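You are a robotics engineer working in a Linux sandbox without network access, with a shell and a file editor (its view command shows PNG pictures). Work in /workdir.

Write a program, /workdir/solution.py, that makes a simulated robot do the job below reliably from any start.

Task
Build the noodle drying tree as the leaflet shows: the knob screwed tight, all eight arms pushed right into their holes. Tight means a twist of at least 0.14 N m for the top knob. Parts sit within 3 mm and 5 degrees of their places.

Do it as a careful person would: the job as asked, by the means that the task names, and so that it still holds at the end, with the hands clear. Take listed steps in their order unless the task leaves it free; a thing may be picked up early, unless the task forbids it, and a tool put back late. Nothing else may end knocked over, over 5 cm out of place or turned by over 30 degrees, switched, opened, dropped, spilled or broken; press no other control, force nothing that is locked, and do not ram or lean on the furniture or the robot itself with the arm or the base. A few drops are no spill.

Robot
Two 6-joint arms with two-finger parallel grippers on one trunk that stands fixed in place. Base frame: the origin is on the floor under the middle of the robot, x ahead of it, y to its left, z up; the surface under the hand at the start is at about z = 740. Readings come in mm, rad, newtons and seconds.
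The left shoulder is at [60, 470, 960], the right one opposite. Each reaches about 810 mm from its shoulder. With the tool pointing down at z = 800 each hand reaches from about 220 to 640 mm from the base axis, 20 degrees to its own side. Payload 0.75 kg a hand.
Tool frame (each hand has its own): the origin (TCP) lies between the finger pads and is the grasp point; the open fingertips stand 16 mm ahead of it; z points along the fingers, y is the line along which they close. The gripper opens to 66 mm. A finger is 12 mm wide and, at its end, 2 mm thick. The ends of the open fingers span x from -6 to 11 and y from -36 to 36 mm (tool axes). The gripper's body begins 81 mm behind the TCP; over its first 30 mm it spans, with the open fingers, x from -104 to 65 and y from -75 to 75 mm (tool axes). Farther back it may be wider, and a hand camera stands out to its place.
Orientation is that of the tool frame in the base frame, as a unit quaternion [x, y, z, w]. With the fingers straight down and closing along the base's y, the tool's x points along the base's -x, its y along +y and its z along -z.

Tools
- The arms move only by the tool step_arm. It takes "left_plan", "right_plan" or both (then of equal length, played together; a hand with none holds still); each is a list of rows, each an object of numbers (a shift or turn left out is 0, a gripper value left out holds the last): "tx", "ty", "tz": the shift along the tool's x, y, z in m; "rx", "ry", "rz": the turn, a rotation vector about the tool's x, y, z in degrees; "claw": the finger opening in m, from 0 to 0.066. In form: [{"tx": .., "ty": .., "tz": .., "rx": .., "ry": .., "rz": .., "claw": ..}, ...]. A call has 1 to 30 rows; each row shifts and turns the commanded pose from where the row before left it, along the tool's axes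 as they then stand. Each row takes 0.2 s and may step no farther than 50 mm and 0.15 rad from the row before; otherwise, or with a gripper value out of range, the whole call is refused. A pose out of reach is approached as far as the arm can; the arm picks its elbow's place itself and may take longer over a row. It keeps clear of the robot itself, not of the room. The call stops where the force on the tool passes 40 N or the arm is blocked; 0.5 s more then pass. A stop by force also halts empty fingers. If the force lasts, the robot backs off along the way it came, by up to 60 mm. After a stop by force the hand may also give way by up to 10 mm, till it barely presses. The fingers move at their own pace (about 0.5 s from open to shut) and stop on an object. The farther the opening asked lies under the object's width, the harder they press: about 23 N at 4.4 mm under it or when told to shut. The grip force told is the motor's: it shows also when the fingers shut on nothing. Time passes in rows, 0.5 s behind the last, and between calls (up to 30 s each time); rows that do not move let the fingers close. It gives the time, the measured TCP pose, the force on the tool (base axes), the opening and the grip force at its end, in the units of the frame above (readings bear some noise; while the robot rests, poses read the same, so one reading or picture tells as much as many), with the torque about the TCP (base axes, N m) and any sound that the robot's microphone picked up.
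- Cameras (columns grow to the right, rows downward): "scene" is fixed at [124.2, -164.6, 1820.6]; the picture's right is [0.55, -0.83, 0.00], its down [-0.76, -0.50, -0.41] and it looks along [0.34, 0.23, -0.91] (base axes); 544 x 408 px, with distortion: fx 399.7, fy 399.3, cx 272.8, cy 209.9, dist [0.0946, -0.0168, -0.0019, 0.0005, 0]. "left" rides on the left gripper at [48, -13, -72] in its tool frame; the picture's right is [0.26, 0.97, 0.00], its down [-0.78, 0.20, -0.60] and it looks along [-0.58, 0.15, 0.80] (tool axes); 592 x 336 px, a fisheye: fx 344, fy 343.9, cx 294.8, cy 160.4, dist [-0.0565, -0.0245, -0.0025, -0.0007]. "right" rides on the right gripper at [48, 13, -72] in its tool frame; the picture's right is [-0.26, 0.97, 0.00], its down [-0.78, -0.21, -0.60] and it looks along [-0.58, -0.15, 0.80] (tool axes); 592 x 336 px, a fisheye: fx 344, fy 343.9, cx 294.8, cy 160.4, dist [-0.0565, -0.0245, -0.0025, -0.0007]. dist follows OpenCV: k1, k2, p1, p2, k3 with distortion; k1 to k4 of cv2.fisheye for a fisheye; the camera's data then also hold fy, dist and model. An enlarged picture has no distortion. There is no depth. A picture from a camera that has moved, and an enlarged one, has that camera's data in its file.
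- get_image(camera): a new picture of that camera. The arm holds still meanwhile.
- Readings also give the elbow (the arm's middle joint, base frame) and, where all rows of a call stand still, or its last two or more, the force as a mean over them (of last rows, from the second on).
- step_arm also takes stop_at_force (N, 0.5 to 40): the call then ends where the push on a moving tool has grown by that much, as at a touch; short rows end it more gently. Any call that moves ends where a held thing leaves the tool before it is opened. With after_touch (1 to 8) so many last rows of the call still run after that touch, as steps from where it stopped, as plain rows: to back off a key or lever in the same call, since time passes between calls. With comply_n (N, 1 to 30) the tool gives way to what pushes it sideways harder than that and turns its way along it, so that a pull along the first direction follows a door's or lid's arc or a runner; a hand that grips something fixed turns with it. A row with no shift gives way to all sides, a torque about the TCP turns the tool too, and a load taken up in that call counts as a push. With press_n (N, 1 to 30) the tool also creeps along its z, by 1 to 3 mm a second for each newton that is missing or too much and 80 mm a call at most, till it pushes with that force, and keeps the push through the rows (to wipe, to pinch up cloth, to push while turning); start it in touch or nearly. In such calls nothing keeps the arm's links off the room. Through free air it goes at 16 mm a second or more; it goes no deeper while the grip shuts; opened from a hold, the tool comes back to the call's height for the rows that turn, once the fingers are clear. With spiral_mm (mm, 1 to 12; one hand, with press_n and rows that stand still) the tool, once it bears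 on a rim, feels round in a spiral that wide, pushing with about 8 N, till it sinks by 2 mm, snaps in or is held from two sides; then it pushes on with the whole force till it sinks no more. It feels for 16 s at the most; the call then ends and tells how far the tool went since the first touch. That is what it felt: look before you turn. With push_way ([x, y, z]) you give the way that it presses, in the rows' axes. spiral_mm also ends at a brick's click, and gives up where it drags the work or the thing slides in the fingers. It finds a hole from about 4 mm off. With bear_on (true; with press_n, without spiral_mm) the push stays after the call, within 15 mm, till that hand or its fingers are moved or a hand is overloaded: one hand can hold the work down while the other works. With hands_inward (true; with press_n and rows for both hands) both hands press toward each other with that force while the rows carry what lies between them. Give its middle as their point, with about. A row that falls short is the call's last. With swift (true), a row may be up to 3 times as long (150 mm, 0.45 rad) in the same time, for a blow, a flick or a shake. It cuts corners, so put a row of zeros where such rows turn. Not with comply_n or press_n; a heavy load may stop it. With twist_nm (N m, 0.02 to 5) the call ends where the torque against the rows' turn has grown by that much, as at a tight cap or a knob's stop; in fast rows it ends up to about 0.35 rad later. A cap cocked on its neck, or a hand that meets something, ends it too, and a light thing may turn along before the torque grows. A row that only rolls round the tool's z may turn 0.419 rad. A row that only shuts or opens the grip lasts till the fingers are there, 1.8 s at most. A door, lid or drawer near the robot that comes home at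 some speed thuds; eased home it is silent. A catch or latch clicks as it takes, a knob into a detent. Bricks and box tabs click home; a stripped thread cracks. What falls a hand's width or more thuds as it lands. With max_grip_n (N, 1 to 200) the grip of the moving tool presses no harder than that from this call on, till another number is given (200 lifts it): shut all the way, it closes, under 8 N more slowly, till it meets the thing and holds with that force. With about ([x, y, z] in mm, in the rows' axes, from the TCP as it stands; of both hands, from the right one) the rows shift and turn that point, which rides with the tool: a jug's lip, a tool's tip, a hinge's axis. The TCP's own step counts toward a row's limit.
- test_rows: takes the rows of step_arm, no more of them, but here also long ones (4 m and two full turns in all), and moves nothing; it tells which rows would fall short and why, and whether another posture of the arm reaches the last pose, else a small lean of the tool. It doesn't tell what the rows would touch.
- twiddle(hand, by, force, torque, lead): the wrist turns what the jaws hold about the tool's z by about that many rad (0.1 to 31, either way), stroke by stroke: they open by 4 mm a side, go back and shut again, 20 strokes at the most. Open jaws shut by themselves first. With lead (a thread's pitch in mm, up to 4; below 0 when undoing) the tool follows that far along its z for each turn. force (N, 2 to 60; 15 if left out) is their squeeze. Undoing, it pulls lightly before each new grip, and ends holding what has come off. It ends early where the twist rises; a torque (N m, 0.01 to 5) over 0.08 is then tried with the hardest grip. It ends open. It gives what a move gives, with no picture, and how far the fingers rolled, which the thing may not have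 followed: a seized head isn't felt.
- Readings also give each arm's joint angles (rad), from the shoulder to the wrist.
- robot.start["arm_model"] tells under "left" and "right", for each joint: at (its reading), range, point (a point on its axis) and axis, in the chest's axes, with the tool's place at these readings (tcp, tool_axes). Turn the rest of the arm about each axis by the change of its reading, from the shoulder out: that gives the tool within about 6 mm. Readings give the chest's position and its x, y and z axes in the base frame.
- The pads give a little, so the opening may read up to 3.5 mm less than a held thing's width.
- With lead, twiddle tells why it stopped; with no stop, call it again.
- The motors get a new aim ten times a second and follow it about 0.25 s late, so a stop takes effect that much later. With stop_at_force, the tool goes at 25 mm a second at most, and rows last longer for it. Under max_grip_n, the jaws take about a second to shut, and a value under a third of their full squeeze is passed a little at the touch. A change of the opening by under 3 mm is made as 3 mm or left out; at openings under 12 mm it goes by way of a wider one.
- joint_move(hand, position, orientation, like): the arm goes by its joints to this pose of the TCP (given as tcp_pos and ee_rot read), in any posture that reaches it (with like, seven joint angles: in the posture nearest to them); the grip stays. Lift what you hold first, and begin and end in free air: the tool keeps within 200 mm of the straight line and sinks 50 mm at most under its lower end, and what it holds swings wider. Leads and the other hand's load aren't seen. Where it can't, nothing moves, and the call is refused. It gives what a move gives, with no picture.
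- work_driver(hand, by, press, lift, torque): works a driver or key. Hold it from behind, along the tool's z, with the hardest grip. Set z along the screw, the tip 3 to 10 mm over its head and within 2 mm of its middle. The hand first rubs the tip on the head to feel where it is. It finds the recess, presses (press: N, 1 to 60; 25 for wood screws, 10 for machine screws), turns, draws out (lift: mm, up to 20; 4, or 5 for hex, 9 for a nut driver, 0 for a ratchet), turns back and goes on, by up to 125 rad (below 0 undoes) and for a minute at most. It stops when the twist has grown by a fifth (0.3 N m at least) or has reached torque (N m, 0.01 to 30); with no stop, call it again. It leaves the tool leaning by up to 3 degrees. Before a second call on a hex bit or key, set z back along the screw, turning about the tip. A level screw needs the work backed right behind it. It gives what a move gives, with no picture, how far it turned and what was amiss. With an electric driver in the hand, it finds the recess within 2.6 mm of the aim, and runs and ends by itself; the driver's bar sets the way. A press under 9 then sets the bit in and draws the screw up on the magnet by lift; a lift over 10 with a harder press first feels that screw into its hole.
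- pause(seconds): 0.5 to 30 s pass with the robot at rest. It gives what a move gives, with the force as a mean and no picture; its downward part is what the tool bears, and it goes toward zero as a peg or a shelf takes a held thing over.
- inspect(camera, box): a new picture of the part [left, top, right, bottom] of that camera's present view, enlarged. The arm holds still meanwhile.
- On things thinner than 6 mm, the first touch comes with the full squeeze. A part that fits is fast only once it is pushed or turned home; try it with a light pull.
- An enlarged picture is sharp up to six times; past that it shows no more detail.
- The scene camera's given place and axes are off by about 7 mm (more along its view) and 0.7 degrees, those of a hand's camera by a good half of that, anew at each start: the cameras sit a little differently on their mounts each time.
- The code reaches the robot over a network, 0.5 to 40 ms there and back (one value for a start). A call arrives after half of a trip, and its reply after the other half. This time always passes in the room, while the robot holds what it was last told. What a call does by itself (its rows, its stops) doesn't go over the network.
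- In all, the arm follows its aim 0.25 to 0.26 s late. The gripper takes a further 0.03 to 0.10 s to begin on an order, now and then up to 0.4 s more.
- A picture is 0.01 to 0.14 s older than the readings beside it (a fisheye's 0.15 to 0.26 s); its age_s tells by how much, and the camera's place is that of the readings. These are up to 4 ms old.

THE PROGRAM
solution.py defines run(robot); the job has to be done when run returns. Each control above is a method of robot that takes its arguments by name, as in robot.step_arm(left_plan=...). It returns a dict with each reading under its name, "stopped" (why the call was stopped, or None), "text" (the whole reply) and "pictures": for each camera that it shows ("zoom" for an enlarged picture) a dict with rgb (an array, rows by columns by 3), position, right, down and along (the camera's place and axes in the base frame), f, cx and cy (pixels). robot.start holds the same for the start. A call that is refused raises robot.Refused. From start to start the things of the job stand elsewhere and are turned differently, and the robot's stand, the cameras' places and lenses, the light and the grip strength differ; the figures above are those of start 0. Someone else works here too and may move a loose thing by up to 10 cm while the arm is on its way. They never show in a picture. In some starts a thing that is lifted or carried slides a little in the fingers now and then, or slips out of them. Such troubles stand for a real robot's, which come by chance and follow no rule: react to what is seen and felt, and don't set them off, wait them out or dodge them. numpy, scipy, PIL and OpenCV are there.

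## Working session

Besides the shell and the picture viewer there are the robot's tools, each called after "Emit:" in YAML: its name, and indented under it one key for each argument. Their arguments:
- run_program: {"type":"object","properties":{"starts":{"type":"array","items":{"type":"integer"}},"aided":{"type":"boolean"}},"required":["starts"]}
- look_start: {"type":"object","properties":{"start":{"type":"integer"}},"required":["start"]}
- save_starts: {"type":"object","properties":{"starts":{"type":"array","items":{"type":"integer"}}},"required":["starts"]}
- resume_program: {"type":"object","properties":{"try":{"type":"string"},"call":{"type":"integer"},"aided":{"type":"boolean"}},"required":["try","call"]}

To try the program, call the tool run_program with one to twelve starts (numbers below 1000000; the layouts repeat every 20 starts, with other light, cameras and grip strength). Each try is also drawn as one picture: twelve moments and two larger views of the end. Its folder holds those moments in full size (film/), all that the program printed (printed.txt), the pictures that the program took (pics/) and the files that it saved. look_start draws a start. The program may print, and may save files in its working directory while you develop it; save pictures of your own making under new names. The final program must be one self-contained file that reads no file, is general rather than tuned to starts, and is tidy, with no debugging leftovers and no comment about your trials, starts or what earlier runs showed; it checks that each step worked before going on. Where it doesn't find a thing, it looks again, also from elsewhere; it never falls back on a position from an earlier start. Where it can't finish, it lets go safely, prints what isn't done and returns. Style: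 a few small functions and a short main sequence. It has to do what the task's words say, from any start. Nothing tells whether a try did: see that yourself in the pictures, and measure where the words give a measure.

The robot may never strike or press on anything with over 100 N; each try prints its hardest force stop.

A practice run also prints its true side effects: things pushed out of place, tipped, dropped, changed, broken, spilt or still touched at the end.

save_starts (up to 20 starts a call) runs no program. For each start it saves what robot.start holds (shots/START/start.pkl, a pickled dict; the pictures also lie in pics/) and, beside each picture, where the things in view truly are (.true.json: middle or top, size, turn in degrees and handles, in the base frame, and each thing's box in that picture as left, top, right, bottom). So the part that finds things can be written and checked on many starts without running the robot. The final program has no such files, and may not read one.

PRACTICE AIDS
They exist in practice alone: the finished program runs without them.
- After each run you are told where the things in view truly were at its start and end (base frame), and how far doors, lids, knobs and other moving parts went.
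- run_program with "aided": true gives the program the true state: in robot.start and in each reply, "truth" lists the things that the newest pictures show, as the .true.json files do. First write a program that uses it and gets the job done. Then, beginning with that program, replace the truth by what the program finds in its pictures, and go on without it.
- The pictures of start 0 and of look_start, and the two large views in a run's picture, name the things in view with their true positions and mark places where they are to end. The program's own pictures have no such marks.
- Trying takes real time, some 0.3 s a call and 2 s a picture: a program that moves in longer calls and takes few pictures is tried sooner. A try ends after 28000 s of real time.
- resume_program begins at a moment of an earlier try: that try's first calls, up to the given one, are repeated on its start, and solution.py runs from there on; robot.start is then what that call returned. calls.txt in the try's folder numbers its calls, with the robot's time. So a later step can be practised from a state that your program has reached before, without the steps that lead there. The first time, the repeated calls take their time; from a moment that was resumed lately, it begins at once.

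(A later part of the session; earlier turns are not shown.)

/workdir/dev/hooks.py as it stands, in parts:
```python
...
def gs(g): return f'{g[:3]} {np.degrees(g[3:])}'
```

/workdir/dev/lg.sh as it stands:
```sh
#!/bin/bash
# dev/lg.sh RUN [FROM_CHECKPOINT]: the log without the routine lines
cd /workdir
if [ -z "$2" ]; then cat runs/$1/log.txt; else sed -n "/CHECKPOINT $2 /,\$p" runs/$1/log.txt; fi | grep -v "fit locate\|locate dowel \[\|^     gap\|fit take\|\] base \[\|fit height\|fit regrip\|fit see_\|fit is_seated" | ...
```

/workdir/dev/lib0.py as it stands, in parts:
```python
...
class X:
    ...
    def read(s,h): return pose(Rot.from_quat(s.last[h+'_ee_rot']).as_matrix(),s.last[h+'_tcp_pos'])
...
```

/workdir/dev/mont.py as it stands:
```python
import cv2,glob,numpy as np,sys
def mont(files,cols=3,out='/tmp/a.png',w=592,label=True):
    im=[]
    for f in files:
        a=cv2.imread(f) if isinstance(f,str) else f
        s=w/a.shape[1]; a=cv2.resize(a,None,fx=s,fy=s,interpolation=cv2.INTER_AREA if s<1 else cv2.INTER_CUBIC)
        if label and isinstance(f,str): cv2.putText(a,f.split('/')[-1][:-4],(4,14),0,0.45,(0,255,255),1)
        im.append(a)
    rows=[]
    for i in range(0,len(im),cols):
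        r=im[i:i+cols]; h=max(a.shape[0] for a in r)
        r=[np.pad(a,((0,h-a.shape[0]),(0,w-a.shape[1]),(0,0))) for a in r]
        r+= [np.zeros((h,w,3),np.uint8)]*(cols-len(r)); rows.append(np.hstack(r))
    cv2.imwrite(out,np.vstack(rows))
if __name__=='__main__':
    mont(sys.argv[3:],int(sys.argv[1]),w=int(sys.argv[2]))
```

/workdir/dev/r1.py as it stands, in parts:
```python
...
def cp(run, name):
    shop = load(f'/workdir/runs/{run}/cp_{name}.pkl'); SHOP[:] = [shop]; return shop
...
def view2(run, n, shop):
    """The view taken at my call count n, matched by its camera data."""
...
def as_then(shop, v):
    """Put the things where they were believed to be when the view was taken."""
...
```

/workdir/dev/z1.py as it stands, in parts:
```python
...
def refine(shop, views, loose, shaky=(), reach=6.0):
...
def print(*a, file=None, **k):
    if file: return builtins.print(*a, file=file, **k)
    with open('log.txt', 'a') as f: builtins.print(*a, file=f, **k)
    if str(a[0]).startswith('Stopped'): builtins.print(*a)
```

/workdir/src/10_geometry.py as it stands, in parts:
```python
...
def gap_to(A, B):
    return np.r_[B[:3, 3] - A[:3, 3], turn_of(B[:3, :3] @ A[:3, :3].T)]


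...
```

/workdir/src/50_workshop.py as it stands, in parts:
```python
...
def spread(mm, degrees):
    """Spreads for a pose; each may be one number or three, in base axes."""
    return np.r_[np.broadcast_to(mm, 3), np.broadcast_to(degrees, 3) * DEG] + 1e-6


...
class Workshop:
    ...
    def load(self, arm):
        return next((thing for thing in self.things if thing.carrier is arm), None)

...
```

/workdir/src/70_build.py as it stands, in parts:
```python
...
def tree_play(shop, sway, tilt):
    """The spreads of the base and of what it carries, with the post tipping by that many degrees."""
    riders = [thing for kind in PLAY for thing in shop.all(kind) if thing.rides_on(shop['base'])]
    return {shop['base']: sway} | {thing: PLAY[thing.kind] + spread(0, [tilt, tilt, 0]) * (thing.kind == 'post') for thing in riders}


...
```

```bash
cd /workdir; W=220 dev/lg.sh 098_start66 | head -60; grep "fit locate_base" runs/098_*/log.txt | cut -c1-140
```

```text
[78 t130 c7] sweep [561.3  367.53 744.  ]
survey [('parts board', [516.0, 367.0, 744.0]), ('dowel board', [504.0, -211.0, 744.0]), ('base', [510.0, 64.0, 756.0]), ('post', [539.0, 480.0, 765.0]), ('red hub', [375.0, 303.0, 760.0]), ('dark hub', [413.0, 437.0, 76
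CHECKPOINT 1 at call 105 t=179 cpu=35
[109 t209 c35] locate post [539.13 480.44 764.64] z[ 0.98 -0.17  0.  ] yaw 80.0  | TRUE post [527.0, 486.0, 765.0] y-99.0 t90 [758.0, 772.0]
[109 t209 c35] take post left lean 68 h -39 open 30 at [539.13 480.44 764.64]
       fit sight base 0.74 d [-1.    0.81  2.82] [-0.   -0.    0.17] | post 0.74 d [0.01 1.05 2.  ] [-0.05 -0.09 -0.27]
[159 t305 c38] seated post True [ 0. -0.  0.]  | TRUE post [504.0, 71.0, 863.0] y-163.0 t0 [748.0, 977.0]
CHECKPOINT 2 at call 159 t=305 cpu=38
     spot [-130   40    0] []
[163 t310 c39] take post left lean 68 h -42 open 30 at [510.59  64.91 862.48]
     spot [0 0 0] []
CHECKPOINT 3 at call 186 t=351 cpu=40
[198 t372 c41] locate long sleeve [609.54 386.58 798.18] z[-0.  0.  1.] yaw 0.0  | TRUE long sleeve [598.0, 394.0, 798.0] y-136.0 t0 [748.0, 848.0]
[198 t372 c42] take long sleeve left lean 65 h 24 open 48 at [609.54 386.58 798.18]
       fit sight base 0.00 d [-1.78  3.45 -1.71] [0.   0.   0.22] | long sleeve 0.76 d [ 0.24 -0.52  0.21] [ 0.66 -0.08  0.01]
Trying again: the left arm fell short: stopped in row 7 (left hand): the held thing left the tool; the commanded pose is now the measured one.
     at counted>mount>seat_part>lower>glide>follow>follow>play>play
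[252 t473 c44] sweep [382.27 113.38 754.62]
Trying again: the long sleeve or the tree is not seen where it should be.
     at counted>mount>is_seated>see_on_post>measure>measure
[284 t514 c46] sweep [386.1 101.7 740. ]
[308 t542 c51] sweep [432.   0. 740.]
[332 t576 c57] sweep [432. 320. 740.]
[356 t610 c61] sweep [ 432. -320.  740.]
[394 t670 c65] locate long sleeve None  | TRUE long sleeve [265.0, 158.0, 50.0] y47.0 t0 [0.0, 100.0]
[394 t670 c67] sweep [652. 320. 740.]
[420 t709 c71] sweep [612.   0. 740.]
Stopped: found no long sleeve on the table. Not done: long sleeve, dark hub, short sleeve, red hub, washer, knob, arm, arm, arm, arm, arm, arm, arm, arm, last check of the arms.
runs/098_start61/log.txt:       fit locate_base base 0.67 d [ 0.99  0.17 -0.83] [ 0.58 -0.18  0.04]
runs/098_start61/log.txt:       fit locate_base base 0.70 d [ 0.01  0.13 -0.43] [ 0.51 -0.28 -0.02]
runs/098_start61/log.txt:       fit locate_base base 0.72 d [2.12 0.02 0.02] [ 0.46 -0.14  0.51]
runs/098_start61/log.txt:       fit locate_base base 0.67 d [ 0.88 -0.02 -0.73] [ 0.55  0.13 -0.13]
runs/098_start63/log.txt:       fit locate_base base 0.74 d [0.7  0.99 0.29] [ 0.35 -0.35 -0.02]
runs/098_start63/log.txt:       fit locate_base base 0.77 d [2.53 2.16 0.08] [ 0.38 -0.32 -2.23]
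runs/098_start64/log.txt:       fit locate_base base 0.68 d [-0.25  0.65  0.3 ] [ 0.03 -0.45 -0.01]
runs/098_start64/log.txt:       fit locate_base base 0.75 d [ 3.19 -1.34  0.14] [-0.12 -0.18  5.93]
runs/098_start64/log.txt:       fit locate_base base 0.74 d [1.79 0.8  0.11] [-0.1 -0.2  0.1]
runs/098_start64/log.txt:       fit locate_base base 0.73 d [ 1.29  0.9  -0.2 ] [-0.1  -0.14  0.  ]
runs/098_start64/log.txt:       fit locate_base base 0.73 d [ 1.06  1.3  -0.06] [-0.11 -0.18  0.02]
runs/098_start66/log.txt:       fit locate_base base 0.57 d [ 0.73 -0.08 -0.02] [-0.22  0.04 -0.  ]
runs/098_start66/log.txt:       fit locate_base base 0.52 d [0.16 2.26 0.35] [-0.34 -0.37  4.25]
runs/098_start66/log.txt:       fit locate_base base 0.46 d [ 2.16 -3.38  0.55] [-0.43 -0.35 -0.37]
runs/098_start66/log.txt:       fit locate_base base 0.69 d [1.1  0.26 0.22] [-0.07 -0.31  0.22]
runs/098_start69/log.txt:       fit locate_base base 0.62 d [ 1.21 -0.16  0.24] [-0.12 -0.1  -0.02]
runs/098_start69/log.txt:       fit locate_base base 0.69 d [ 1.32 -1.49 -0.17] [ 0.03 -0.23  5.42]
runs/098_start69/log.txt:       fit locate_base base 0.70 d [-0.31  1.1   0.8 ] [ 0.29 -0.08 -0.14]
runs/098_start71/log.txt:       fit locate_base base 0.74 d [-0.1   0.65  0.14] [ 0.2  -0.01  0.05]
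runs/098_start71/log.txt:       fit locate_base base 0.81 d [ 3.48 -4.14  0.3 ] [ 0.14 -0.1   4.68]
runs/098_start71/log.txt:       fit locate_base base 0.79 d [1.53 2.17 0.44] [ 0.15 -0.14  0.13]
runs/098_start72/log.txt:       fit locate_base base 0.77 d [ 1.05 -0.03  0.08] [ 0.09 -0.08  0.  ]
runs/098_start72/log.txt:       fit locate_base base 0.77 d [ 1.9  -3.83  0.24] [ 0.09 -0.36  2.87]
runs/098_start72/log.txt:       fit locate_base base 0.75 d [-0.5   2.07  0.56] [-0.03 -0.15  0.81]
runs/098_start75/log.txt:       fit locate_base base 0.79 d [ 0.29  0.73 -0.27] [0.16 0.06 0.09]
runs/098_start75/log.txt:       fit locate_base base 0.79 d [ 4.44  0.58 -0.16] [ 0.19  0.1  -4.71]
runs/098_start75/log.txt:       fit locate_base base 0.79 d [ 1.26  0.68 -0.11] [ 0.17  0.18 -0.23]
runs/098_start76/log.txt:       fit locate_base base 0.85 d [ 1.25  0.15 -0.  ] [ 0.12 -0.12 -0.09]
runs/098_start76/log.txt:       fit locate_base base 0.83 d [ 5.25 -1.49 -0.03] [ 0.07 -0.07 -0.19]
runs/098_start77/log.txt:       fit locate_base base 0.87 d [-0.11  0.44  0.01] [ 0.14 -0.17 -0.03]
runs/098_start77/log.txt:       fit locate_base base 0.40 d [ 4.84 -0.2   0.09] [ 0.02 -0.91  4.72]
runs/098_start77/log.txt:       fit locate_base base 0.84 d [ 1.07  0.58 -0.21] [ 0.13 -0.02 -0.14]
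runs/098_start78/log.txt:       fit locate_base base 0.83 d [ 0.75 -0.37  0.04] [-0.06 -0.04  0.1 ]
runs/098_start78/log.txt:       fit locate_base base 0.86 d [ 4.14 -0.69 -0.02] [-0.04  0.06 -2.17]
runs/098_start78/log.txt:       fit locate_base base 0.84 d [ 3.34 -2.01 -0.48] [0.03 0.03 0.03]
runs/098_start79/log.txt:       fit locate_base base 0.73 d [-0.34  0.06  0.15] [ 0.06 -0.19 -0.22]
runs/098_start79/log.txt:       fit locate_base base 0.78 d [3.51 1.87 0.29] [ 0.1  -0.08 -3.17]
runs/098_start79/log.txt:       fit locate_base base 0.76 d [ 2.15 -0.03  0.56] [ 0.05 -0.12  0.1 ]
```

```bash
cd /workdir; grep -h -A1 "Trying again" runs/098_*/log.txt | grep -v "^--" | sort | uniq -c | sort -rn | head -30; grep -c "Trying again" runs/098_*/log.txt
```

```text
     13 Trying again: no place for the left camera.
     13      at counted>mount>is_seated>see_in_hub>watch
      7 Trying again: the dowel did not go in.
      7      at counted>mount>seat_part>insert>back_out
      3      at counted>mount>fetch>pick>take
      2 Trying again: the short sleeve is no longer where it was.
      2 Trying again: out of reach for the left arm.
      1 Trying again: the long sleeve or the tree is not seen where it should be.
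      1 Trying again: the left arm fell short: stopped in row 7 (left hand): the held thing left the tool; the commanded pose is now the measured one.
      1 Trying again: the knob did not go in.
      1 Trying again: the dark hub is no longer where it was.
      1      at counted>mount>seat_part>start_knob>back_out
      1      at counted>mount>seat_part>lower>glide>follow>follow>play>play
      1      at counted>mount>seat_part>insert>let_go>glide
      1      at counted>mount>seat_part>hand_over>take>close_on>glide
      1      at counted>mount>is_seated>see_on_post>measure>measure
runs/098_start61/log.txt:1
runs/098_start63/log.txt:0
runs/098_start64/log.txt:17
runs/098_start66/log.txt:2
runs/098_start69/log.txt:1
runs/098_start71/log.txt:1
runs/098_start72/log.txt:1
runs/098_start75/log.txt:1
runs/098_start76/log.txt:0
runs/098_start77/log.txt:2
runs/098_start78/log.txt:1
runs/098_start79/log.txt:1
```

```bash
cd /workdir; ls runs/098_start66/dbg runs/098_start66/views runs/098_start66/*.pkl | tr '\n' ' '; echo; W=220 dev/lg.sh 098_start64 | sed -n '/CHECKPOINT 1[0-9] /,$p' | head -90
```

```text
runs/098_start66/cp_1.pkl runs/098_start66/cp_2.pkl runs/098_start66/cp_3.pkl runs/098_start66/cp_c0.pkl runs/098_start66/cp_c105.pkl runs/098_start66/cp_c122.pkl runs/098_start66/cp_c152.pkl runs/098_start66/cp_c159.pkl runs/098_start66/cp_c179.pkl runs/098_start66/cp_c186.pkl runs/098_start66/cp_c210.pkl runs/098_start66/cp_c276.pkl runs/098_start66/cp_c284.pkl runs/098_start66/leads.pkl runs/098_start66/loc_198.pkl runs/098_start66/loc_394.pkl  runs/098_start66/dbg: 0109_0_locate.jpg 0114_0_take.jpg 0140_0_sight.jpg 0140_1_sight.jpg 0140_2_sight.jpg 0159_0_see_on_post.jpg 0163_0_locate_base.jpg 0170_0_take.jpg 0186_0_locate_base.jpg 0205_0_take.jpg 0228_0_sight.jpg 0228_1_sight.jpg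 0228_2_sight.jpg 0252_0_locate_base.jpg 0280_0_see_on_post.jpg 0284_0_locate_base.jpg  runs/098_start66/views: 0007.pkl 0011.pkl 0015.pkl 0019.pkl 0023.pkl 0029.pkl 0035.pkl 0039.pkl 0046.pkl 0050.pkl 0054.pkl 0058.pkl 0062.pkl 0068.pkl 0074.pkl 0078.pkl 0085.pkl 0089.pkl 0093.pkl 0097.pkl 0101.pkl 0105.pkl 0109.pkl 0114.pkl 0134.pkl 0138.pkl 0140.pkl 0159.pkl 0163.pkl 0170.pkl 0186.pkl 0190.pkl 0194.pkl 0198.pkl 0205.pkl 0222.pkl 0226.pkl 0228.pkl 0252.pkl 0256.pkl 0260.pkl 0264.pkl 0268.pkl 0272.pkl 0276.pkl 0280.pkl 0284.pkl 0288.pkl 0292.pkl 0296.pkl 0300.pkl 0304.pkl 0308.pkl 0312.pkl 0316.pkl 0320.pkl 0324.pkl 0328.pkl 0332.pkl 0336.pkl 0340.pkl 0344.pkl 0348.pkl 0352.pkl 0356.pkl 0362.pkl 0366.pkl 0370.pkl 0374.pkl 0378.pkl 0382.pkl 0386.pkl 0390.pkl 0394.pkl 0400.pkl 0404.pkl 0408.pkl 0412.pkl 0416.pkl 0420.pkl 0424.pkl 0428.pkl 0432.pkl 0436.pkl 0440.pkl 0444.pkl 
CHECKPOINT 10 at call 737 t=1359 cpu=80
[743 t1375 c80] take dowel right lean 60 h 20 open 25 at [ 486.41 -125.33  762.95]
       fit sight base 0.86 d [-0.85 -0.55 -0.41] [ 0.   -0.   -0.08] | dowel 0.90 d [-0.57 -0.84 -1.52] [-1.7 -0.7  1.2]
[784 t1446 c84]   height 15.4 off [0.49 0.25] tilt [ 0.01 -0.13] TRUE h 15.3 dz -1.0 hub [341.0, 69.0, 884.0] y-158.0 dowel y112.0 t4 
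[787 t1449 c84]   height 14.1 off [-0.53 -0.57] tilt [0.18 0.12] TRUE h 13.5 dz 0.0 hub [341.0, 69.0, 884.0] y-157.0 dowel y112.0 t4 
[790 t1452 c84]   height 8.3 off [-0.4  -1.35] tilt [0.01 0.19] TRUE h 7.2 dz 0.0 hub [341.0, 69.0, 884.0] y-156.0 dowel y113.0 t3 
[793 t1455 c85]   height 2.3 off [-0.53 -0.51] tilt [ 0.14 -0.16] TRUE h 2.2 dz 0.0 hub [341.0, 69.0, 884.0] y-156.0 dowel y114.0 t3 
[796 t1459 c85]   height -0.1 off [0.82 0.25] tilt [0.41 1.09] TRUE h -0.1 dz 0.0 hub [342.0, 72.0, 884.0] y-156.0 dowel y114.0 t4 
[811 t1486 c86] seated dowel True [ 3.44 -0.52  0.33] TRUE h 0.3 dz -3.0 hub [341.0, 70.0, 884.0] y-156.0 dowel y114.0 t5 ALL d-66:0.3 d23:-0.5 YAW dark:0 red :0 top :21
CHECKPOINT 11 at call 811 t=1486 cpu=86
[815 t1493 c87] take dowel right lean 62 h 27 open 25 at [ 486.78 -158.45  763.27]
[835 t1528 c89] take dowel left lean 60 h 42 open 25 at [ 452.43   -1.11 1028.59]
       fit sight base 0.76 d [ 0.71 -0.44  0.3 ] [-0.   -0.   -0.15] | dowel 0.87 d [1.35 0.63 0.39] [0.32 0.13 0.52]
[883 t1610 c91]   height 14.6 off [0.28 1.62] tilt [ 0.54 -0.23] TRUE h 13.8 dz 0.0 hub [342.0, 69.0, 884.0] y-156.0 dowel y115.0 t26 
[886 t1614 c91]   height 5.2 off [0.44 0.54] tilt [0.91 0.04] TRUE h 4.0 dz 0.0 hub [343.0, 70.0, 884.0] y-157.0 dowel y114.0 t27 
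[889 t1618 c91]   height 2.8 off [ 2.52 -0.35] tilt [ 2.14 -1.75] TRUE h 2.7 dz 0.0 hub [346.0, 65.0, 885.0] y-157.0 dowel y112.0 t27 
[906 t1652 c93] seated dowel True [ 5.   -1.97 -0.59] TRUE h 1.4 dz -3.0 hub [341.0, 69.0, 884.0] y-156.0 dowel y112.0 t25 ALL d-65:-0.6 d23:-0.5 d113:1.4 YAW dark:0 red :1 top :21
CHECKPOINT 12 at call 906 t=1652 cpu=93
[912 t1667 c94] take dowel right lean 75 h 17 open 25 at [ 487.73 -192.03  763.29]
       fit sight base 0.71 d [-0.38 -1.64 -1.08] [ 0.    0.   -0.06] | dowel 0.84 d [-0.42  0.71 -0.76] [ 0.12 -0.29  0.68]
[948 t1727 c97]   height 15.0 off [0.03 1.22] tilt [0.34 0.17] TRUE h 14.7 dz 1.0 hub [342.0, 70.0, 884.0] y-156.0 dowel y24.0 t3 
[951 t1730 c97]   height 6.6 off [0.03 0.27] tilt [ 0.02 -0.04] TRUE h 5.7 dz 0.0 hub [341.0, 69.0, 884.0] y-156.0 dowel y24.0 t3 
[954 t1734 c97]   height 0.0 off [ 0.76 -0.03] tilt [0.43 0.15] TRUE h -1.4 dz 0.0 hub [342.0, 69.0, 884.0] y-156.0 dowel y24.0 t3 
[957 t1736 c98]   height 0.1 off [1.13 0.17] tilt [1.14 1.16] TRUE h -0.5 dz 1.0 hub [344.0, 72.0, 884.0] y-156.0 dowel y24.0 t3 
[972 t1762 c99] seated dowel True [3.35 0.43 0.24] TRUE h -0.8 dz -3.0 hub [341.0, 69.0, 884.0] y-157.0 dowel y23.0 t3 ALL d-158:-0.8 d-67:-0.5 d22:0.1 d112:1.9 YAW dark:-1 red :0 top :21
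CHECKPOINT 13 at call 972 t=1762 cpu=99
[979 t1778 c100] take dowel right lean 75 h 26 open 25 at [ 488.23 -226.34  763.35]
       fit sight base 0.77 d [-2.01 -0.2  -0.23] [ 0.    0.   -0.03] | dowel 0.26 d [ 2.64  1.45 -2.12] [ 0.72  1.81 -1.24]
[1016 t1835 c102]   height 18.0 off [2.37 1.66] tilt [-0.87  0.16] TRUE h 17.0 dz -2.0 hub [337.0, 70.0, 948.0] y24.0 dowel y-26.0 t26 
[1019 t1839 c102]   height 18.1 off [ 2.75 -0.48] tilt [-1.66  0.3 ] TRUE h 16.8 dz -1.0 hub [335.0, 71.0, 948.0] y24.0 dowel y-27.0 t27 
[1033 t1860 c102]   height 18.0 off [1.24 1.01] tilt [-0.65  0.21] TRUE h 16.7 dz -1.0 hub [338.0, 70.0, 948.0] y24.0 dowel y-26.0 t27 
[1036 t1863 c102]   height 17.8 off [1.31 1.86] tilt [-1.47  0.34] TRUE h 16.7 dz 1.0 hub [335.0, 71.0, 948.0] y24.0 dowel y-26.0 t28 
[1039 t1866 c103]   height 17.8 off [0.76 2.11] tilt [-1.93  0.47] TRUE h 15.4 dz 2.0 hub [334.0, 71.0, 948.0] y24.0 dowel y-26.0 t28 
[1049 t1882 c103]   height 18.2 off [0.54 1.58] tilt [-1.08  0.31] TRUE h 18.0 dz 1.0 hub [336.0, 71.0, 948.0] y24.0 dowel y-25.0 t26 
[1052 t1885 c103]   height 18.1 off [-0.77  1.22] tilt [-1.65  0.4 ] TRUE h 16.1 dz 3.0 hub [335.0, 71.0, 948.0] y24.0 dowel y-26.0 t28 
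Trying again: the dowel did not go in.
     at counted>mount>seat_part>insert>back_out
       fit sight base 0.78 d [-1.74 -0.82 -0.14] [-0.   -0.   -0.02] | dowel 0.27 d [-2.81  0.87 -0.36] [-0.13 -0.34  0.01]
[1084 t1943 c105]   height 14.9 off [2.89 0.58] tilt [-0.1   0.12] TRUE h 17.0 dz -3.0 hub [340.0, 70.0, 948.0] y24.0 dowel y-24.0 t26 
[1087 t1947 c106]   height 15.1 off [ 5.42 -0.25] tilt [-1.73  0.45] TRUE h 17.4 dz -3.0 hub [334.0, 71.0, 948.0] y24.0 dowel y-26.0 t27 
[1098 t1964 c106]   height 15.7 off [ 3.01 -0.69] tilt [-0.05  0.09] TRUE h 17.7 dz -3.0 hub [340.0, 70.0, 948.0] y24.0 dowel y-25.0 t27 
[1101 t1967 c106]   height 15.2 off [ 5.17 -1.1 ] tilt [-1.05  0.47] TRUE h 17.7 dz -4.0 hub [336.0, 71.0, 948.0] y24.0 dowel y-26.0 t26 
[1104 t1970 c107]   height 14.6 off [ 5.84 -0.42] tilt [-1.71  0.49] TRUE h 16.4 dz -4.0 hub [334.0, 71.0, 949.0] y24.0 dowel y-25.0 t27 
[1113 t1984 c107]   height 16.2 off [2.25 0.37] tilt [-0.02  0.06] TRUE h 18.7 dz -2.0 hub [340.0, 70.0, 948.0] y23.0 dowel y-24.0 t26 
[1116 t1988 c107]   height 15.0 off [4.13 0.85] tilt [-1.39  0.59] TRUE h 17.7 dz -2.0 hub [335.0, 72.0, 948.0] y24.0 dowel y-26.0 t26 
[1119 t1992 c107]   height 15.3 off [5.68 0.56] tilt [-2.66  0.44] TRUE h 17.7 dz -2.0 hub [331.0, 71.0, 948.0] y23.0 dowel y-25.0 t27 
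Trying again: the dowel did not go in.
     at counted>mount>seat_part>insert>back_out
       fit sight base 0.76 d [-1.61 -1.29  0.27] [-0.   -0.    0.01] | dowel 0.44 d [-0.01  0.4  -0.39] [-0.8  -2.05 -6.18]
[1156 t2059 c110]   height 15.6 off [1.19 0.49] tilt [-0.46  0.21] TRUE h 17.7 dz 0.0 hub [339.0, 70.0, 948.0] y23.0 dowel y-19.0 t26 
[1159 t2062 c110]   height 15.7 off [2.94 0.33] tilt [-1.62  0.53] TRUE h 17.7 dz 0.0 hub [335.0, 71.0, 948.0] y24.0 dowel y-19.0 t27 
[1168 t2076 c110]   height 15.9 off [ 1.32 -0.72] tilt [-0.26  0.19] TRUE h 18.7 dz -1.0 hub [339.0, 70.0, 948.0] y24.0 dowel y-18.0 t26 
[1171 t2079 c110]   height 15.7 off [1.   0.79] tilt [-0.87  0.49] TRUE h 18.0 dz 1.0 hub [337.0, 71.0, 948.0] y24.0 dowel y-18.0 t27 
[1174 t2082 c111]   height 15.6 off [2.75 0.85] tilt [-1.49  0.58] TRUE h 18.3 dz 0.0 hub [335.0, 72.0, 948.0] y24.0 dowel y-19.0 t27 
[1177 t2085 c111]   height 15.9 off [3.28 0.84] tilt [-2.2   0.64] TRUE h 17.4 dz 1.0 hub [333.0, 72.0, 948.0] y24.0 dowel y-19.0 t27 
[1184 t2096 c111]   height 17.0 off [-0.04  0.7 ] tilt [-0.27  0.2 ] TRUE h 20.2 dz 1.0 hub [339.0, 70.0, 948.0] y24.0 dowel y-18.0 t26 
[1187 t2099 c112]   height 15.4 off [0.56 1.09] tilt [-0.79  0.42] TRUE h 18.0 dz 1.0 hub [337.0, 71.0, 948.0] y24.0 dowel y-18.0 t27 
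[1190 t2102 c112]   height 15.3 off [2.25 1.96] tilt [-1.72  0.56] TRUE h 18.9 dz 1.0 hub [334.0, 72.0, 948.0] y24.0 dowel y-19.0 t27 
Trying again: the dowel did not go in.
     at counted>mount>seat_part>insert>back_out
[1198 t2119 c112] put down dowel
[1216 t2158 c113] take dowel right lean 75 h 26 open 25 at [ 488.76 -261.11  762.91]
       fit sight base 0.76 d [-1.96 -0.92  0.03] [ 0.    0.   -0.01] | dowel 0.86 d [-0.38 -0.51  0.16] [ 0.   -0.02 -0.01]
[1255 t2218 c115]   height 15.9 off [-0.22  2.45] tilt [-0.3   0.27] TRUE h 15.7 dz 1.0 hub [339.0, 70.0, 948.0] y24.0 dowel y-20.0 t27 
[1258 t2222 c115]   height 11.4 off [ 0.09 -0.71] tilt [-0.12  0.27] TRUE h 10.7 dz 1.0 hub [340.0, 70.0, 948.0] y26.0 dowel y-21.0 t28 
[1261 t2225 c115]   height 4.6 off [ 0.37 -0.98] tilt [-0.11  0.42] TRUE h 4.0 dz 0.0 hub [340.0, 71.0, 948.0] y26.0 dowel y-20.0 t28 
[1264 t2229 c116]   height 1.9 off [2.19 0.57] tilt [-0.85  1.01] TRUE h 2.4 dz 0.0 hub [337.0, 73.0, 948.0] y26.0 dowel y-19.0 t28 
[1267 t2232 c116]   height -0.3 off [2.02 0.55] tilt [-1.11  1.09] TRUE h 0.2 dz 1.0 hub [336.0, 73.0, 948.0] y26.0 dowel y-19.0 t27 
[1282 t2260 c118] seated dowel True [ 2.96 -0.36  0.17] TRUE h 0.2 dz -3.0 hub [340.0, 70.0, 948.0] y26.0 dowel y-19.0 t28 ALL d-156:-1.0 d-65:-0.6 d23:-0.5 d113:1.8 r-18:0.2 YAW dark:0 red :2 top :22
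CHECKPOINT 14 at call 1282 t=2260 cpu=118
[1289 t2276 c118] take dowel right lean 70 h 27 open 25 at [ 489.11 -294.58  763.4 ]
[1308 t2309 c120] take dowel left lean 60 h 20 open 25 at [ 454.61   -0.99 1029.37]
       fit sight base 0.67 d [ 0.97  0.17 -0.84] [-0.   -0.   -0.04] | dowel 0.86 d [ 1.11 -0.2  -0.62] [-0.29  0.09 -0.18]
[1354 t2389 c123]   height 16.8 off [0.95 0.59] tilt [ 0.01 -0.72] TRUE h 16.4 dz -1.0 hub [340.0, 68.0, 948.0] y26.0 dowel y-108.0 t31 
[1357 t2392 c123]   height 16.7 off [1.01 0.27] tilt [-0.52 -1.47] TRUE h 16.4 dz 0.0 hub [339.0, 65.0, 948.0] y26.0 dowel y-108.0 t31 
[1360 t2396 c123]   height 16.2 off [1.78 0.69] tilt [-0.53 -2.06] TRUE h 16.7 dz 0.0 hub [338.0, 63.0, 949.0] y25.0 dowel y-108.0 t31 
[1370 t2411 c124]   height 15.0 off [0.91 2.58] tilt [-0.24 -0.22] TRUE h 15.1 dz -1.0 hub [340.0, 69.0, 948.0] y25.0 dowel y-109.0 t31 
[1373 t2415 c124]   height 14.4 off [ 2.15 -0.22] tilt [-0.39 -1.85] TRUE h 13.9 dz -1.0 hub [339.0, 64.0, 949.0] y25.0 dowel y-111.0 t31 
[1376 t2419 c124]   height 20.2 off [-0.53  1.39] tilt [-0.19 -0.28] TRUE h 20.2 dz 0.0 hub [340.0, 69.0, 948.0] y24.0 dowel y-110.0 t31 
[1379 t2422 c124]   height 17.3 off [0.58 0.7 ] tilt [-0.18 -0.31] TRUE h 17.0 dz -1.0 hub [340.0, 69.0, 948.0] y24.0 dowel y-111.0 t31 
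[1382 t2425 c125]   height 14.3 off [0.11 0.15] tilt [-0.22 -0.32] TRUE h 13.9 dz 0.0 hub [340.0, 69.0, 948.0] y24.0 dowel y-111.0 t31 
[1385 t2429 c125]   height 7.2 off [-0.37  1.72] tilt [-0.06 -0.32] TRUE h 7.0 dz 0.0 hub [340.0, 69.0, 948.0] y23.0 dowel y-110.0 t31 
[1388 t2433 c125]   height 0.2 off [-0.3   0.04] tilt [-0.1 -0.3] TRUE h 0.1 dz 0.0 hub [340.0, 69.0, 948.0] y23.0 dowel y-112.0 t30 
[1391 t2435 c125]   height -0.8 off [ 0.77 -0.57] tilt [-0.09 -0.92] TRUE h -0.8 dz -1.0 hub [340.0, 67.0, 948.0] y23.0 dowel y-112.0 t31 
Trying again: out of reach for the left arm.
     at counted>mount>seat_part>insert>let_go>glide
Trying again: no place for the left camera.
     at counted>mount>is_seated>see_in_hub>watch
Trying again: no place for the left camera.
     at counted>mount>is_seated>see_in_hub>watch
```

```bash
cd /workdir; cat dev/lib.py; grep -h "fit sight" runs/098_*/log.txt | awk '{for(i=1;i<=NF;i++) if($i=="|"){k=$(i+1); j=i+2; if($(i+2)=="sleeve"||$(i+2)=="hub"){k=k"_"$(i+2); j=i+3}; print k, $j}}' | sort | awk '{a[$1]=a[$1]" "$2} END{for(k in a) print k, a[k]}'
```

```text
import glob,sys,pickle,json,os
for _f in sorted(glob.glob('/workdir/src/*.py')): exec(compile(open(_f).read(),_f,'exec'))
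sys.path.insert(0,'/workdir/dev')
from mont import mont
np.set_printoptions(precision=2,suppress=True,linewidth=170)
def shot(n): return pickle.load(open(f'/workdir/shots/{n}/start.pkl','rb'))
def rect(v,x=(150,1000),y=(-700,750),z=740,res=3):
    X,Y=np.meshgrid(np.arange(x[1],x[0],-res),np.arange(y[1],y[0],-res),indexing='ij')
    p=v.pixels_of(np.stack([X,Y,0*X+z],-1)).astype(np.float32)
    im=cv2.remap(v.picture['rgb'][:,:,::-1].copy(),p,None,cv2.INTER_CUBIC)
    for a in range(200,x[1],100):
        for b in range(-700,y[1],100): cv2.circle(im,(int((y[1]-b)/res),int((x[1]-a)/res)),2 if (b==0 or a==500) else 1,(255,0,0),-1)
    return im
exec(compile(open('/workdir/dev/hooks.py').read(),'hooks','exec'))
washer  0.41 0.41 0.41 0.43 0.45 0.46 0.46 0.46 0.46 0.48 0.53
long_sleeve  0.54 0.64 0.65 0.66 0.66 0.70 0.72 0.73 0.75 0.75 0.76 0.82
dowel  0.26 0.27 0.44 0.65 0.69 0.71 0.72 0.73 0.77 0.79 0.79 0.79 0.80 0.80 0.80 0.81 0.81 0.81 0.82 0.82 0.82 0.82 0.83 0.83 0.83 0.83 0.83 0.84 0.84 0.84 0.84 0.84 0.84 0.84 0.84 0.84 0.84 0.84 0.84 0.85 0.85 0.85 0.85 0.85 0.85 0.85 0.85 0.86 0.86 0.86 0.86 0.86 0.86 0.87 0.87 0.87 0.87 0.87 0.87 0.87 0.87 0.88 0.88 0.88 0.88 0.88 0.88 0.88 0.88 0.88 0.88 0.88 0.88 0.89 0.89 0.89 0.89 0.90 0.90 0.90 0.90 0.90 0.90 0.91 0.91 0.91 0.91 0.91 0.91 0.92 0.92 0.92 0.93
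short_sleeve  0.43 0.50 0.50 0.51 0.51 0.53 0.53 0.56 0.56 0.61 0.67
knob  0.31 0.39 0.40 0.42 0.44 0.44 0.45 0.45 0.45 0.45 0.46 0.46 0.46 0.51
red_hub  0.15 0.47 0.48 0.48 0.48 0.49 0.49 0.50 0.52 0.55 0.55 0.67
post  0.53 0.56 0.57 0.57 0.57 0.60 0.63 0.63 0.66 0.66 0.71 0.74
dark_hub  0.42 0.44 0.45 0.47 0.49 0.49 0.50 0.51 0.52 0.53 0.54
```

```bash
cd /workdir; cat > dev/t20.py <<'EOF'
# offline robustness of the sight fit
import os; os.environ['OPENBLAS_NUM_THREADS']='1'
exec(open('/workdir/dev/r1.py').read())
def sight_case(run, n):
    vs = sorted(int(f[:4]) for f in os.listdir(f'/workdir/runs/{run}/views') if int(f[:4]) <= n)[-3:]
    c = max(int(f[4:-4]) for f in os.listdir(f'/workdir/runs/{run}') if f.startswith('cp_c') and f[4:-4].isdigit() and int(f[4:-4]) < vs[0])
    shop = cp(run, f'c{c}'); part = shop.load(shop.left) or shop.load(shop.right)
    views = [view2(run, k, shop) for k in vs]; as_then(shop, views[-1])
    return shop, views, part
def sights(run): return sorted(int(f[:4]) for f in os.listdir(f'/workdir/runs/{run}/dbg') if f.endswith('_0_sight.jpg'))
def args(part, views):
    return spread(3, {'knob': 0, 'post': [3, 3, 0.6]}.get(part.kind, 3)), spread([3, 3, 2], [0, 0, 1]), views[:2], 0.5 * (part.kind == 'dowel')
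def state(shop, views): return [t.place for t in shop.things], [v.T for v in views]
def restore(shop, views, s):
    for t, p in zip(shop.things, s[0]): t.place = p
    for v, T in zip(views, s[1]): v.T = T
if __name__ == '__main__':
    for run, n in ('098_start66', 228), ('098_start64', [k for k in sights('098_start64') if k > 979][0]), ('098_start64', [k for k in sights('098_start64') if k > 1052][0]):
        shop, views, part = sight_case(run, n); play, sway, shaky, tilt = args(part, views); s = state(shop, views); B, P = shop['base'].T, part.T
        for scale, reach in (1, 6), (1, 12), (2, 12), (3, 18), (3, 30):
            restore(shop, views, s); t0 = time.time()
            found = shop.refine(views, tree_play(shop, sway * scale, tilt * scale) | {part: play * scale}, shaky, reach)
            print(run, n, scale, reach, {t.kind: round(float(f), 2) for t, f in found.items()}, gs(gap_to(B, shop['base'].T)), gs(gap_to(P, part.T)), f'{time.time() - t0:.1f}s')
EOF
python3 dev/t20.py
```

```text
098_start66 228 1 6 {'base': 0.0, 'post': 0.29, 'long sleeve': 0.76} [-1.5   3.7  -1.66] [-0.   -0.    0.23] [ 0.32 -0.36  0.07] [0.57 0.01 0.  ] 0.3s
098_start66 228 1 12 {'base': 0.0, 'post': 0.71, 'long sleeve': 0.76} [ 3.01 -8.7  -2.15] [-0.   -0.    0.05] [ 0.67  0.27 -0.27] [0.72 0.05 0.01] 0.2s
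098_start66 228 2 12 {'base': 0.0, 'post': 0.71, 'long sleeve': 0.76} [ 3.01 -8.84 -2.17] [-0.   -0.    0.13] [ 0.67  0.23 -0.29] [0.66 0.06 0.  ] 0.2s
098_start66 228 3 18 {'base': 0.0, 'post': 0.71, 'long sleeve': 0.76} [ 3.01 -8.87 -2.17] [ 0.   -0.    0.19] [ 0.67  0.22 -0.29] [0.65 0.06 0.  ] 0.2s
098_start66 228 3 30 {'base': 0.0, 'post': 0.39, 'long sleeve': 0.82} [-1.44  6.1  -9.46] [-0.   -0.    7.17] [ 0.41 -0.1  -0.07] [ 0.55  0.06 -0.  ] 0.2s
098_start64 1005 1 6 {'base': 0.77, 'post': 0.0, 'long sleeve': 0.0, 'dark hub': 0.55, 'short sleeve': 0.71, 'red hub': 0.48, 'washer': 0.38, 'knob': 0.56, 'dowel': 0.26} [-2.01 -0.27  0.09] [-0.   -0.   -0.03] [ 2.65  1.65 -2.37] [ 0.66  1.69 -1.01] 0.7s
098_start64 1005 1 12 {'base': 0.78, 'post': 0.0, 'long sleeve': 0.0, 'dark hub': 0.55, 'short sleeve': 0.71, 'red hub': 0.48, 'washer': 0.37, 'knob': 0.56, 'dowel': 0.89} [-2.02 -0.33  0.42] [ 0.    0.   -0.03] [ 1.84  2.55 -3.05] [-2.23 -5.99 -6.55] 0.7s
098_start64 1005 2 12 {'base': 0.78, 'post': 0.0, 'long sleeve': 0.0, 'dark hub': 0.55, 'short sleeve': 0.71, 'red hub': 0.48, 'washer': 0.37, 'knob': 0.56, 'dowel': 0.89} [-2.02 -0.31  0.31] [ 0.    0.   -0.02] [ 1.9   2.63 -3.18] [-2.23 -5.99 -6.55] 0.7s
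098_start64 1005 3 18 {'base': 0.8, 'post': 0.0, 'long sleeve': 0.0, 'dark hub': 0.61, 'short sleeve': 0.7, 'red hub': 0.56, 'washer': 0.41, 'knob': 0.6, 'dowel': 0.89} [-2.01 -0.32  0.36] [-0.   -0.   -0.01] [ 1.9   2.56 -3.11] [-2.24 -6.02 -6.54] 0.7s
098_start64 1005 3 30 {'base': 0.73, 'post': 0.0, 'long sleeve': 0.0, 'dark hub': 0.66, 'short sleeve': 0.66, 'red hub': 0.7, 'washer': 0.46, 'knob': 0.66, 'dowel': 0.64} [-1.69 -0.09 -0.32] [ 0.    0.   -0.05] [-17.88  12.93  -6.36] [-2.35 -6.59 -6.15] 0.6s
098_start64 1076 1 6 {'base': 0.77, 'post': 0.0, 'long sleeve': 0.76, 'dark hub': 0.53, 'short sleeve': 0.69, 'red hub': 0.48, 'washer': 0.38, 'knob': 0.55, 'dowel': 0.27} [-1.76 -0.91  0.3 ] [ 0.   -0.   -0.01] [-2.78  1.13 -0.7 ] [-0.22 -0.59  0.02] 0.8s
098_start64 1076 1 12 {'base': 0.77, 'post': 0.0, 'long sleeve': 0.76, 'dark hub': 0.53, 'short sleeve': 0.69, 'red hub': 0.48, 'washer': 0.39, 'knob': 0.55, 'dowel': 0.86} [-1.75 -1.03  0.98] [-0.   -0.   -0.03] [-1.49  0.83 -0.93] [-2.68 -7.39 -4.79] 0.7s
098_start64 1076 2 12 {'base': 0.78, 'post': 0.0, 'long sleeve': 0.76, 'dark hub': 0.53, 'short sleeve': 0.69, 'red hub': 0.48, 'washer': 0.39, 'knob': 0.55, 'dowel': 0.87} [-1.77 -1.05  1.03] [-0.   -0.   -0.03] [-1.6   0.82 -0.88] [-2.69 -7.42 -4.81] 0.7s
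098_start64 1076 3 18 {'base': 0.77, 'post': 0.0, 'long sleeve': 0.76, 'dark hub': 0.55, 'short sleeve': 0.72, 'red hub': 0.54, 'washer': 0.43, 'knob': 0.58, 'dowel': 0.88} [-1.78 -1.07  1.13] [-0.   -0.   -0.04] [-1.63  0.75 -0.78] [-2.7  -7.43 -4.81] 0.7s
098_start64 1076 3 30 {'base': 0.71, 'post': 0.0, 'long sleeve': 0.67, 'dark hub': 0.61, 'short sleeve': 0.73, 'red hub': 0.67, 'washer': 0.45, 'knob': 0.61, 'dowel': 0.87} [-1.26 -0.86  0.99] [-0.   -0.   -0.01] [-1.48  0.57 -0.64] [-2.73 -7.5  -4.81] 0.6s
```

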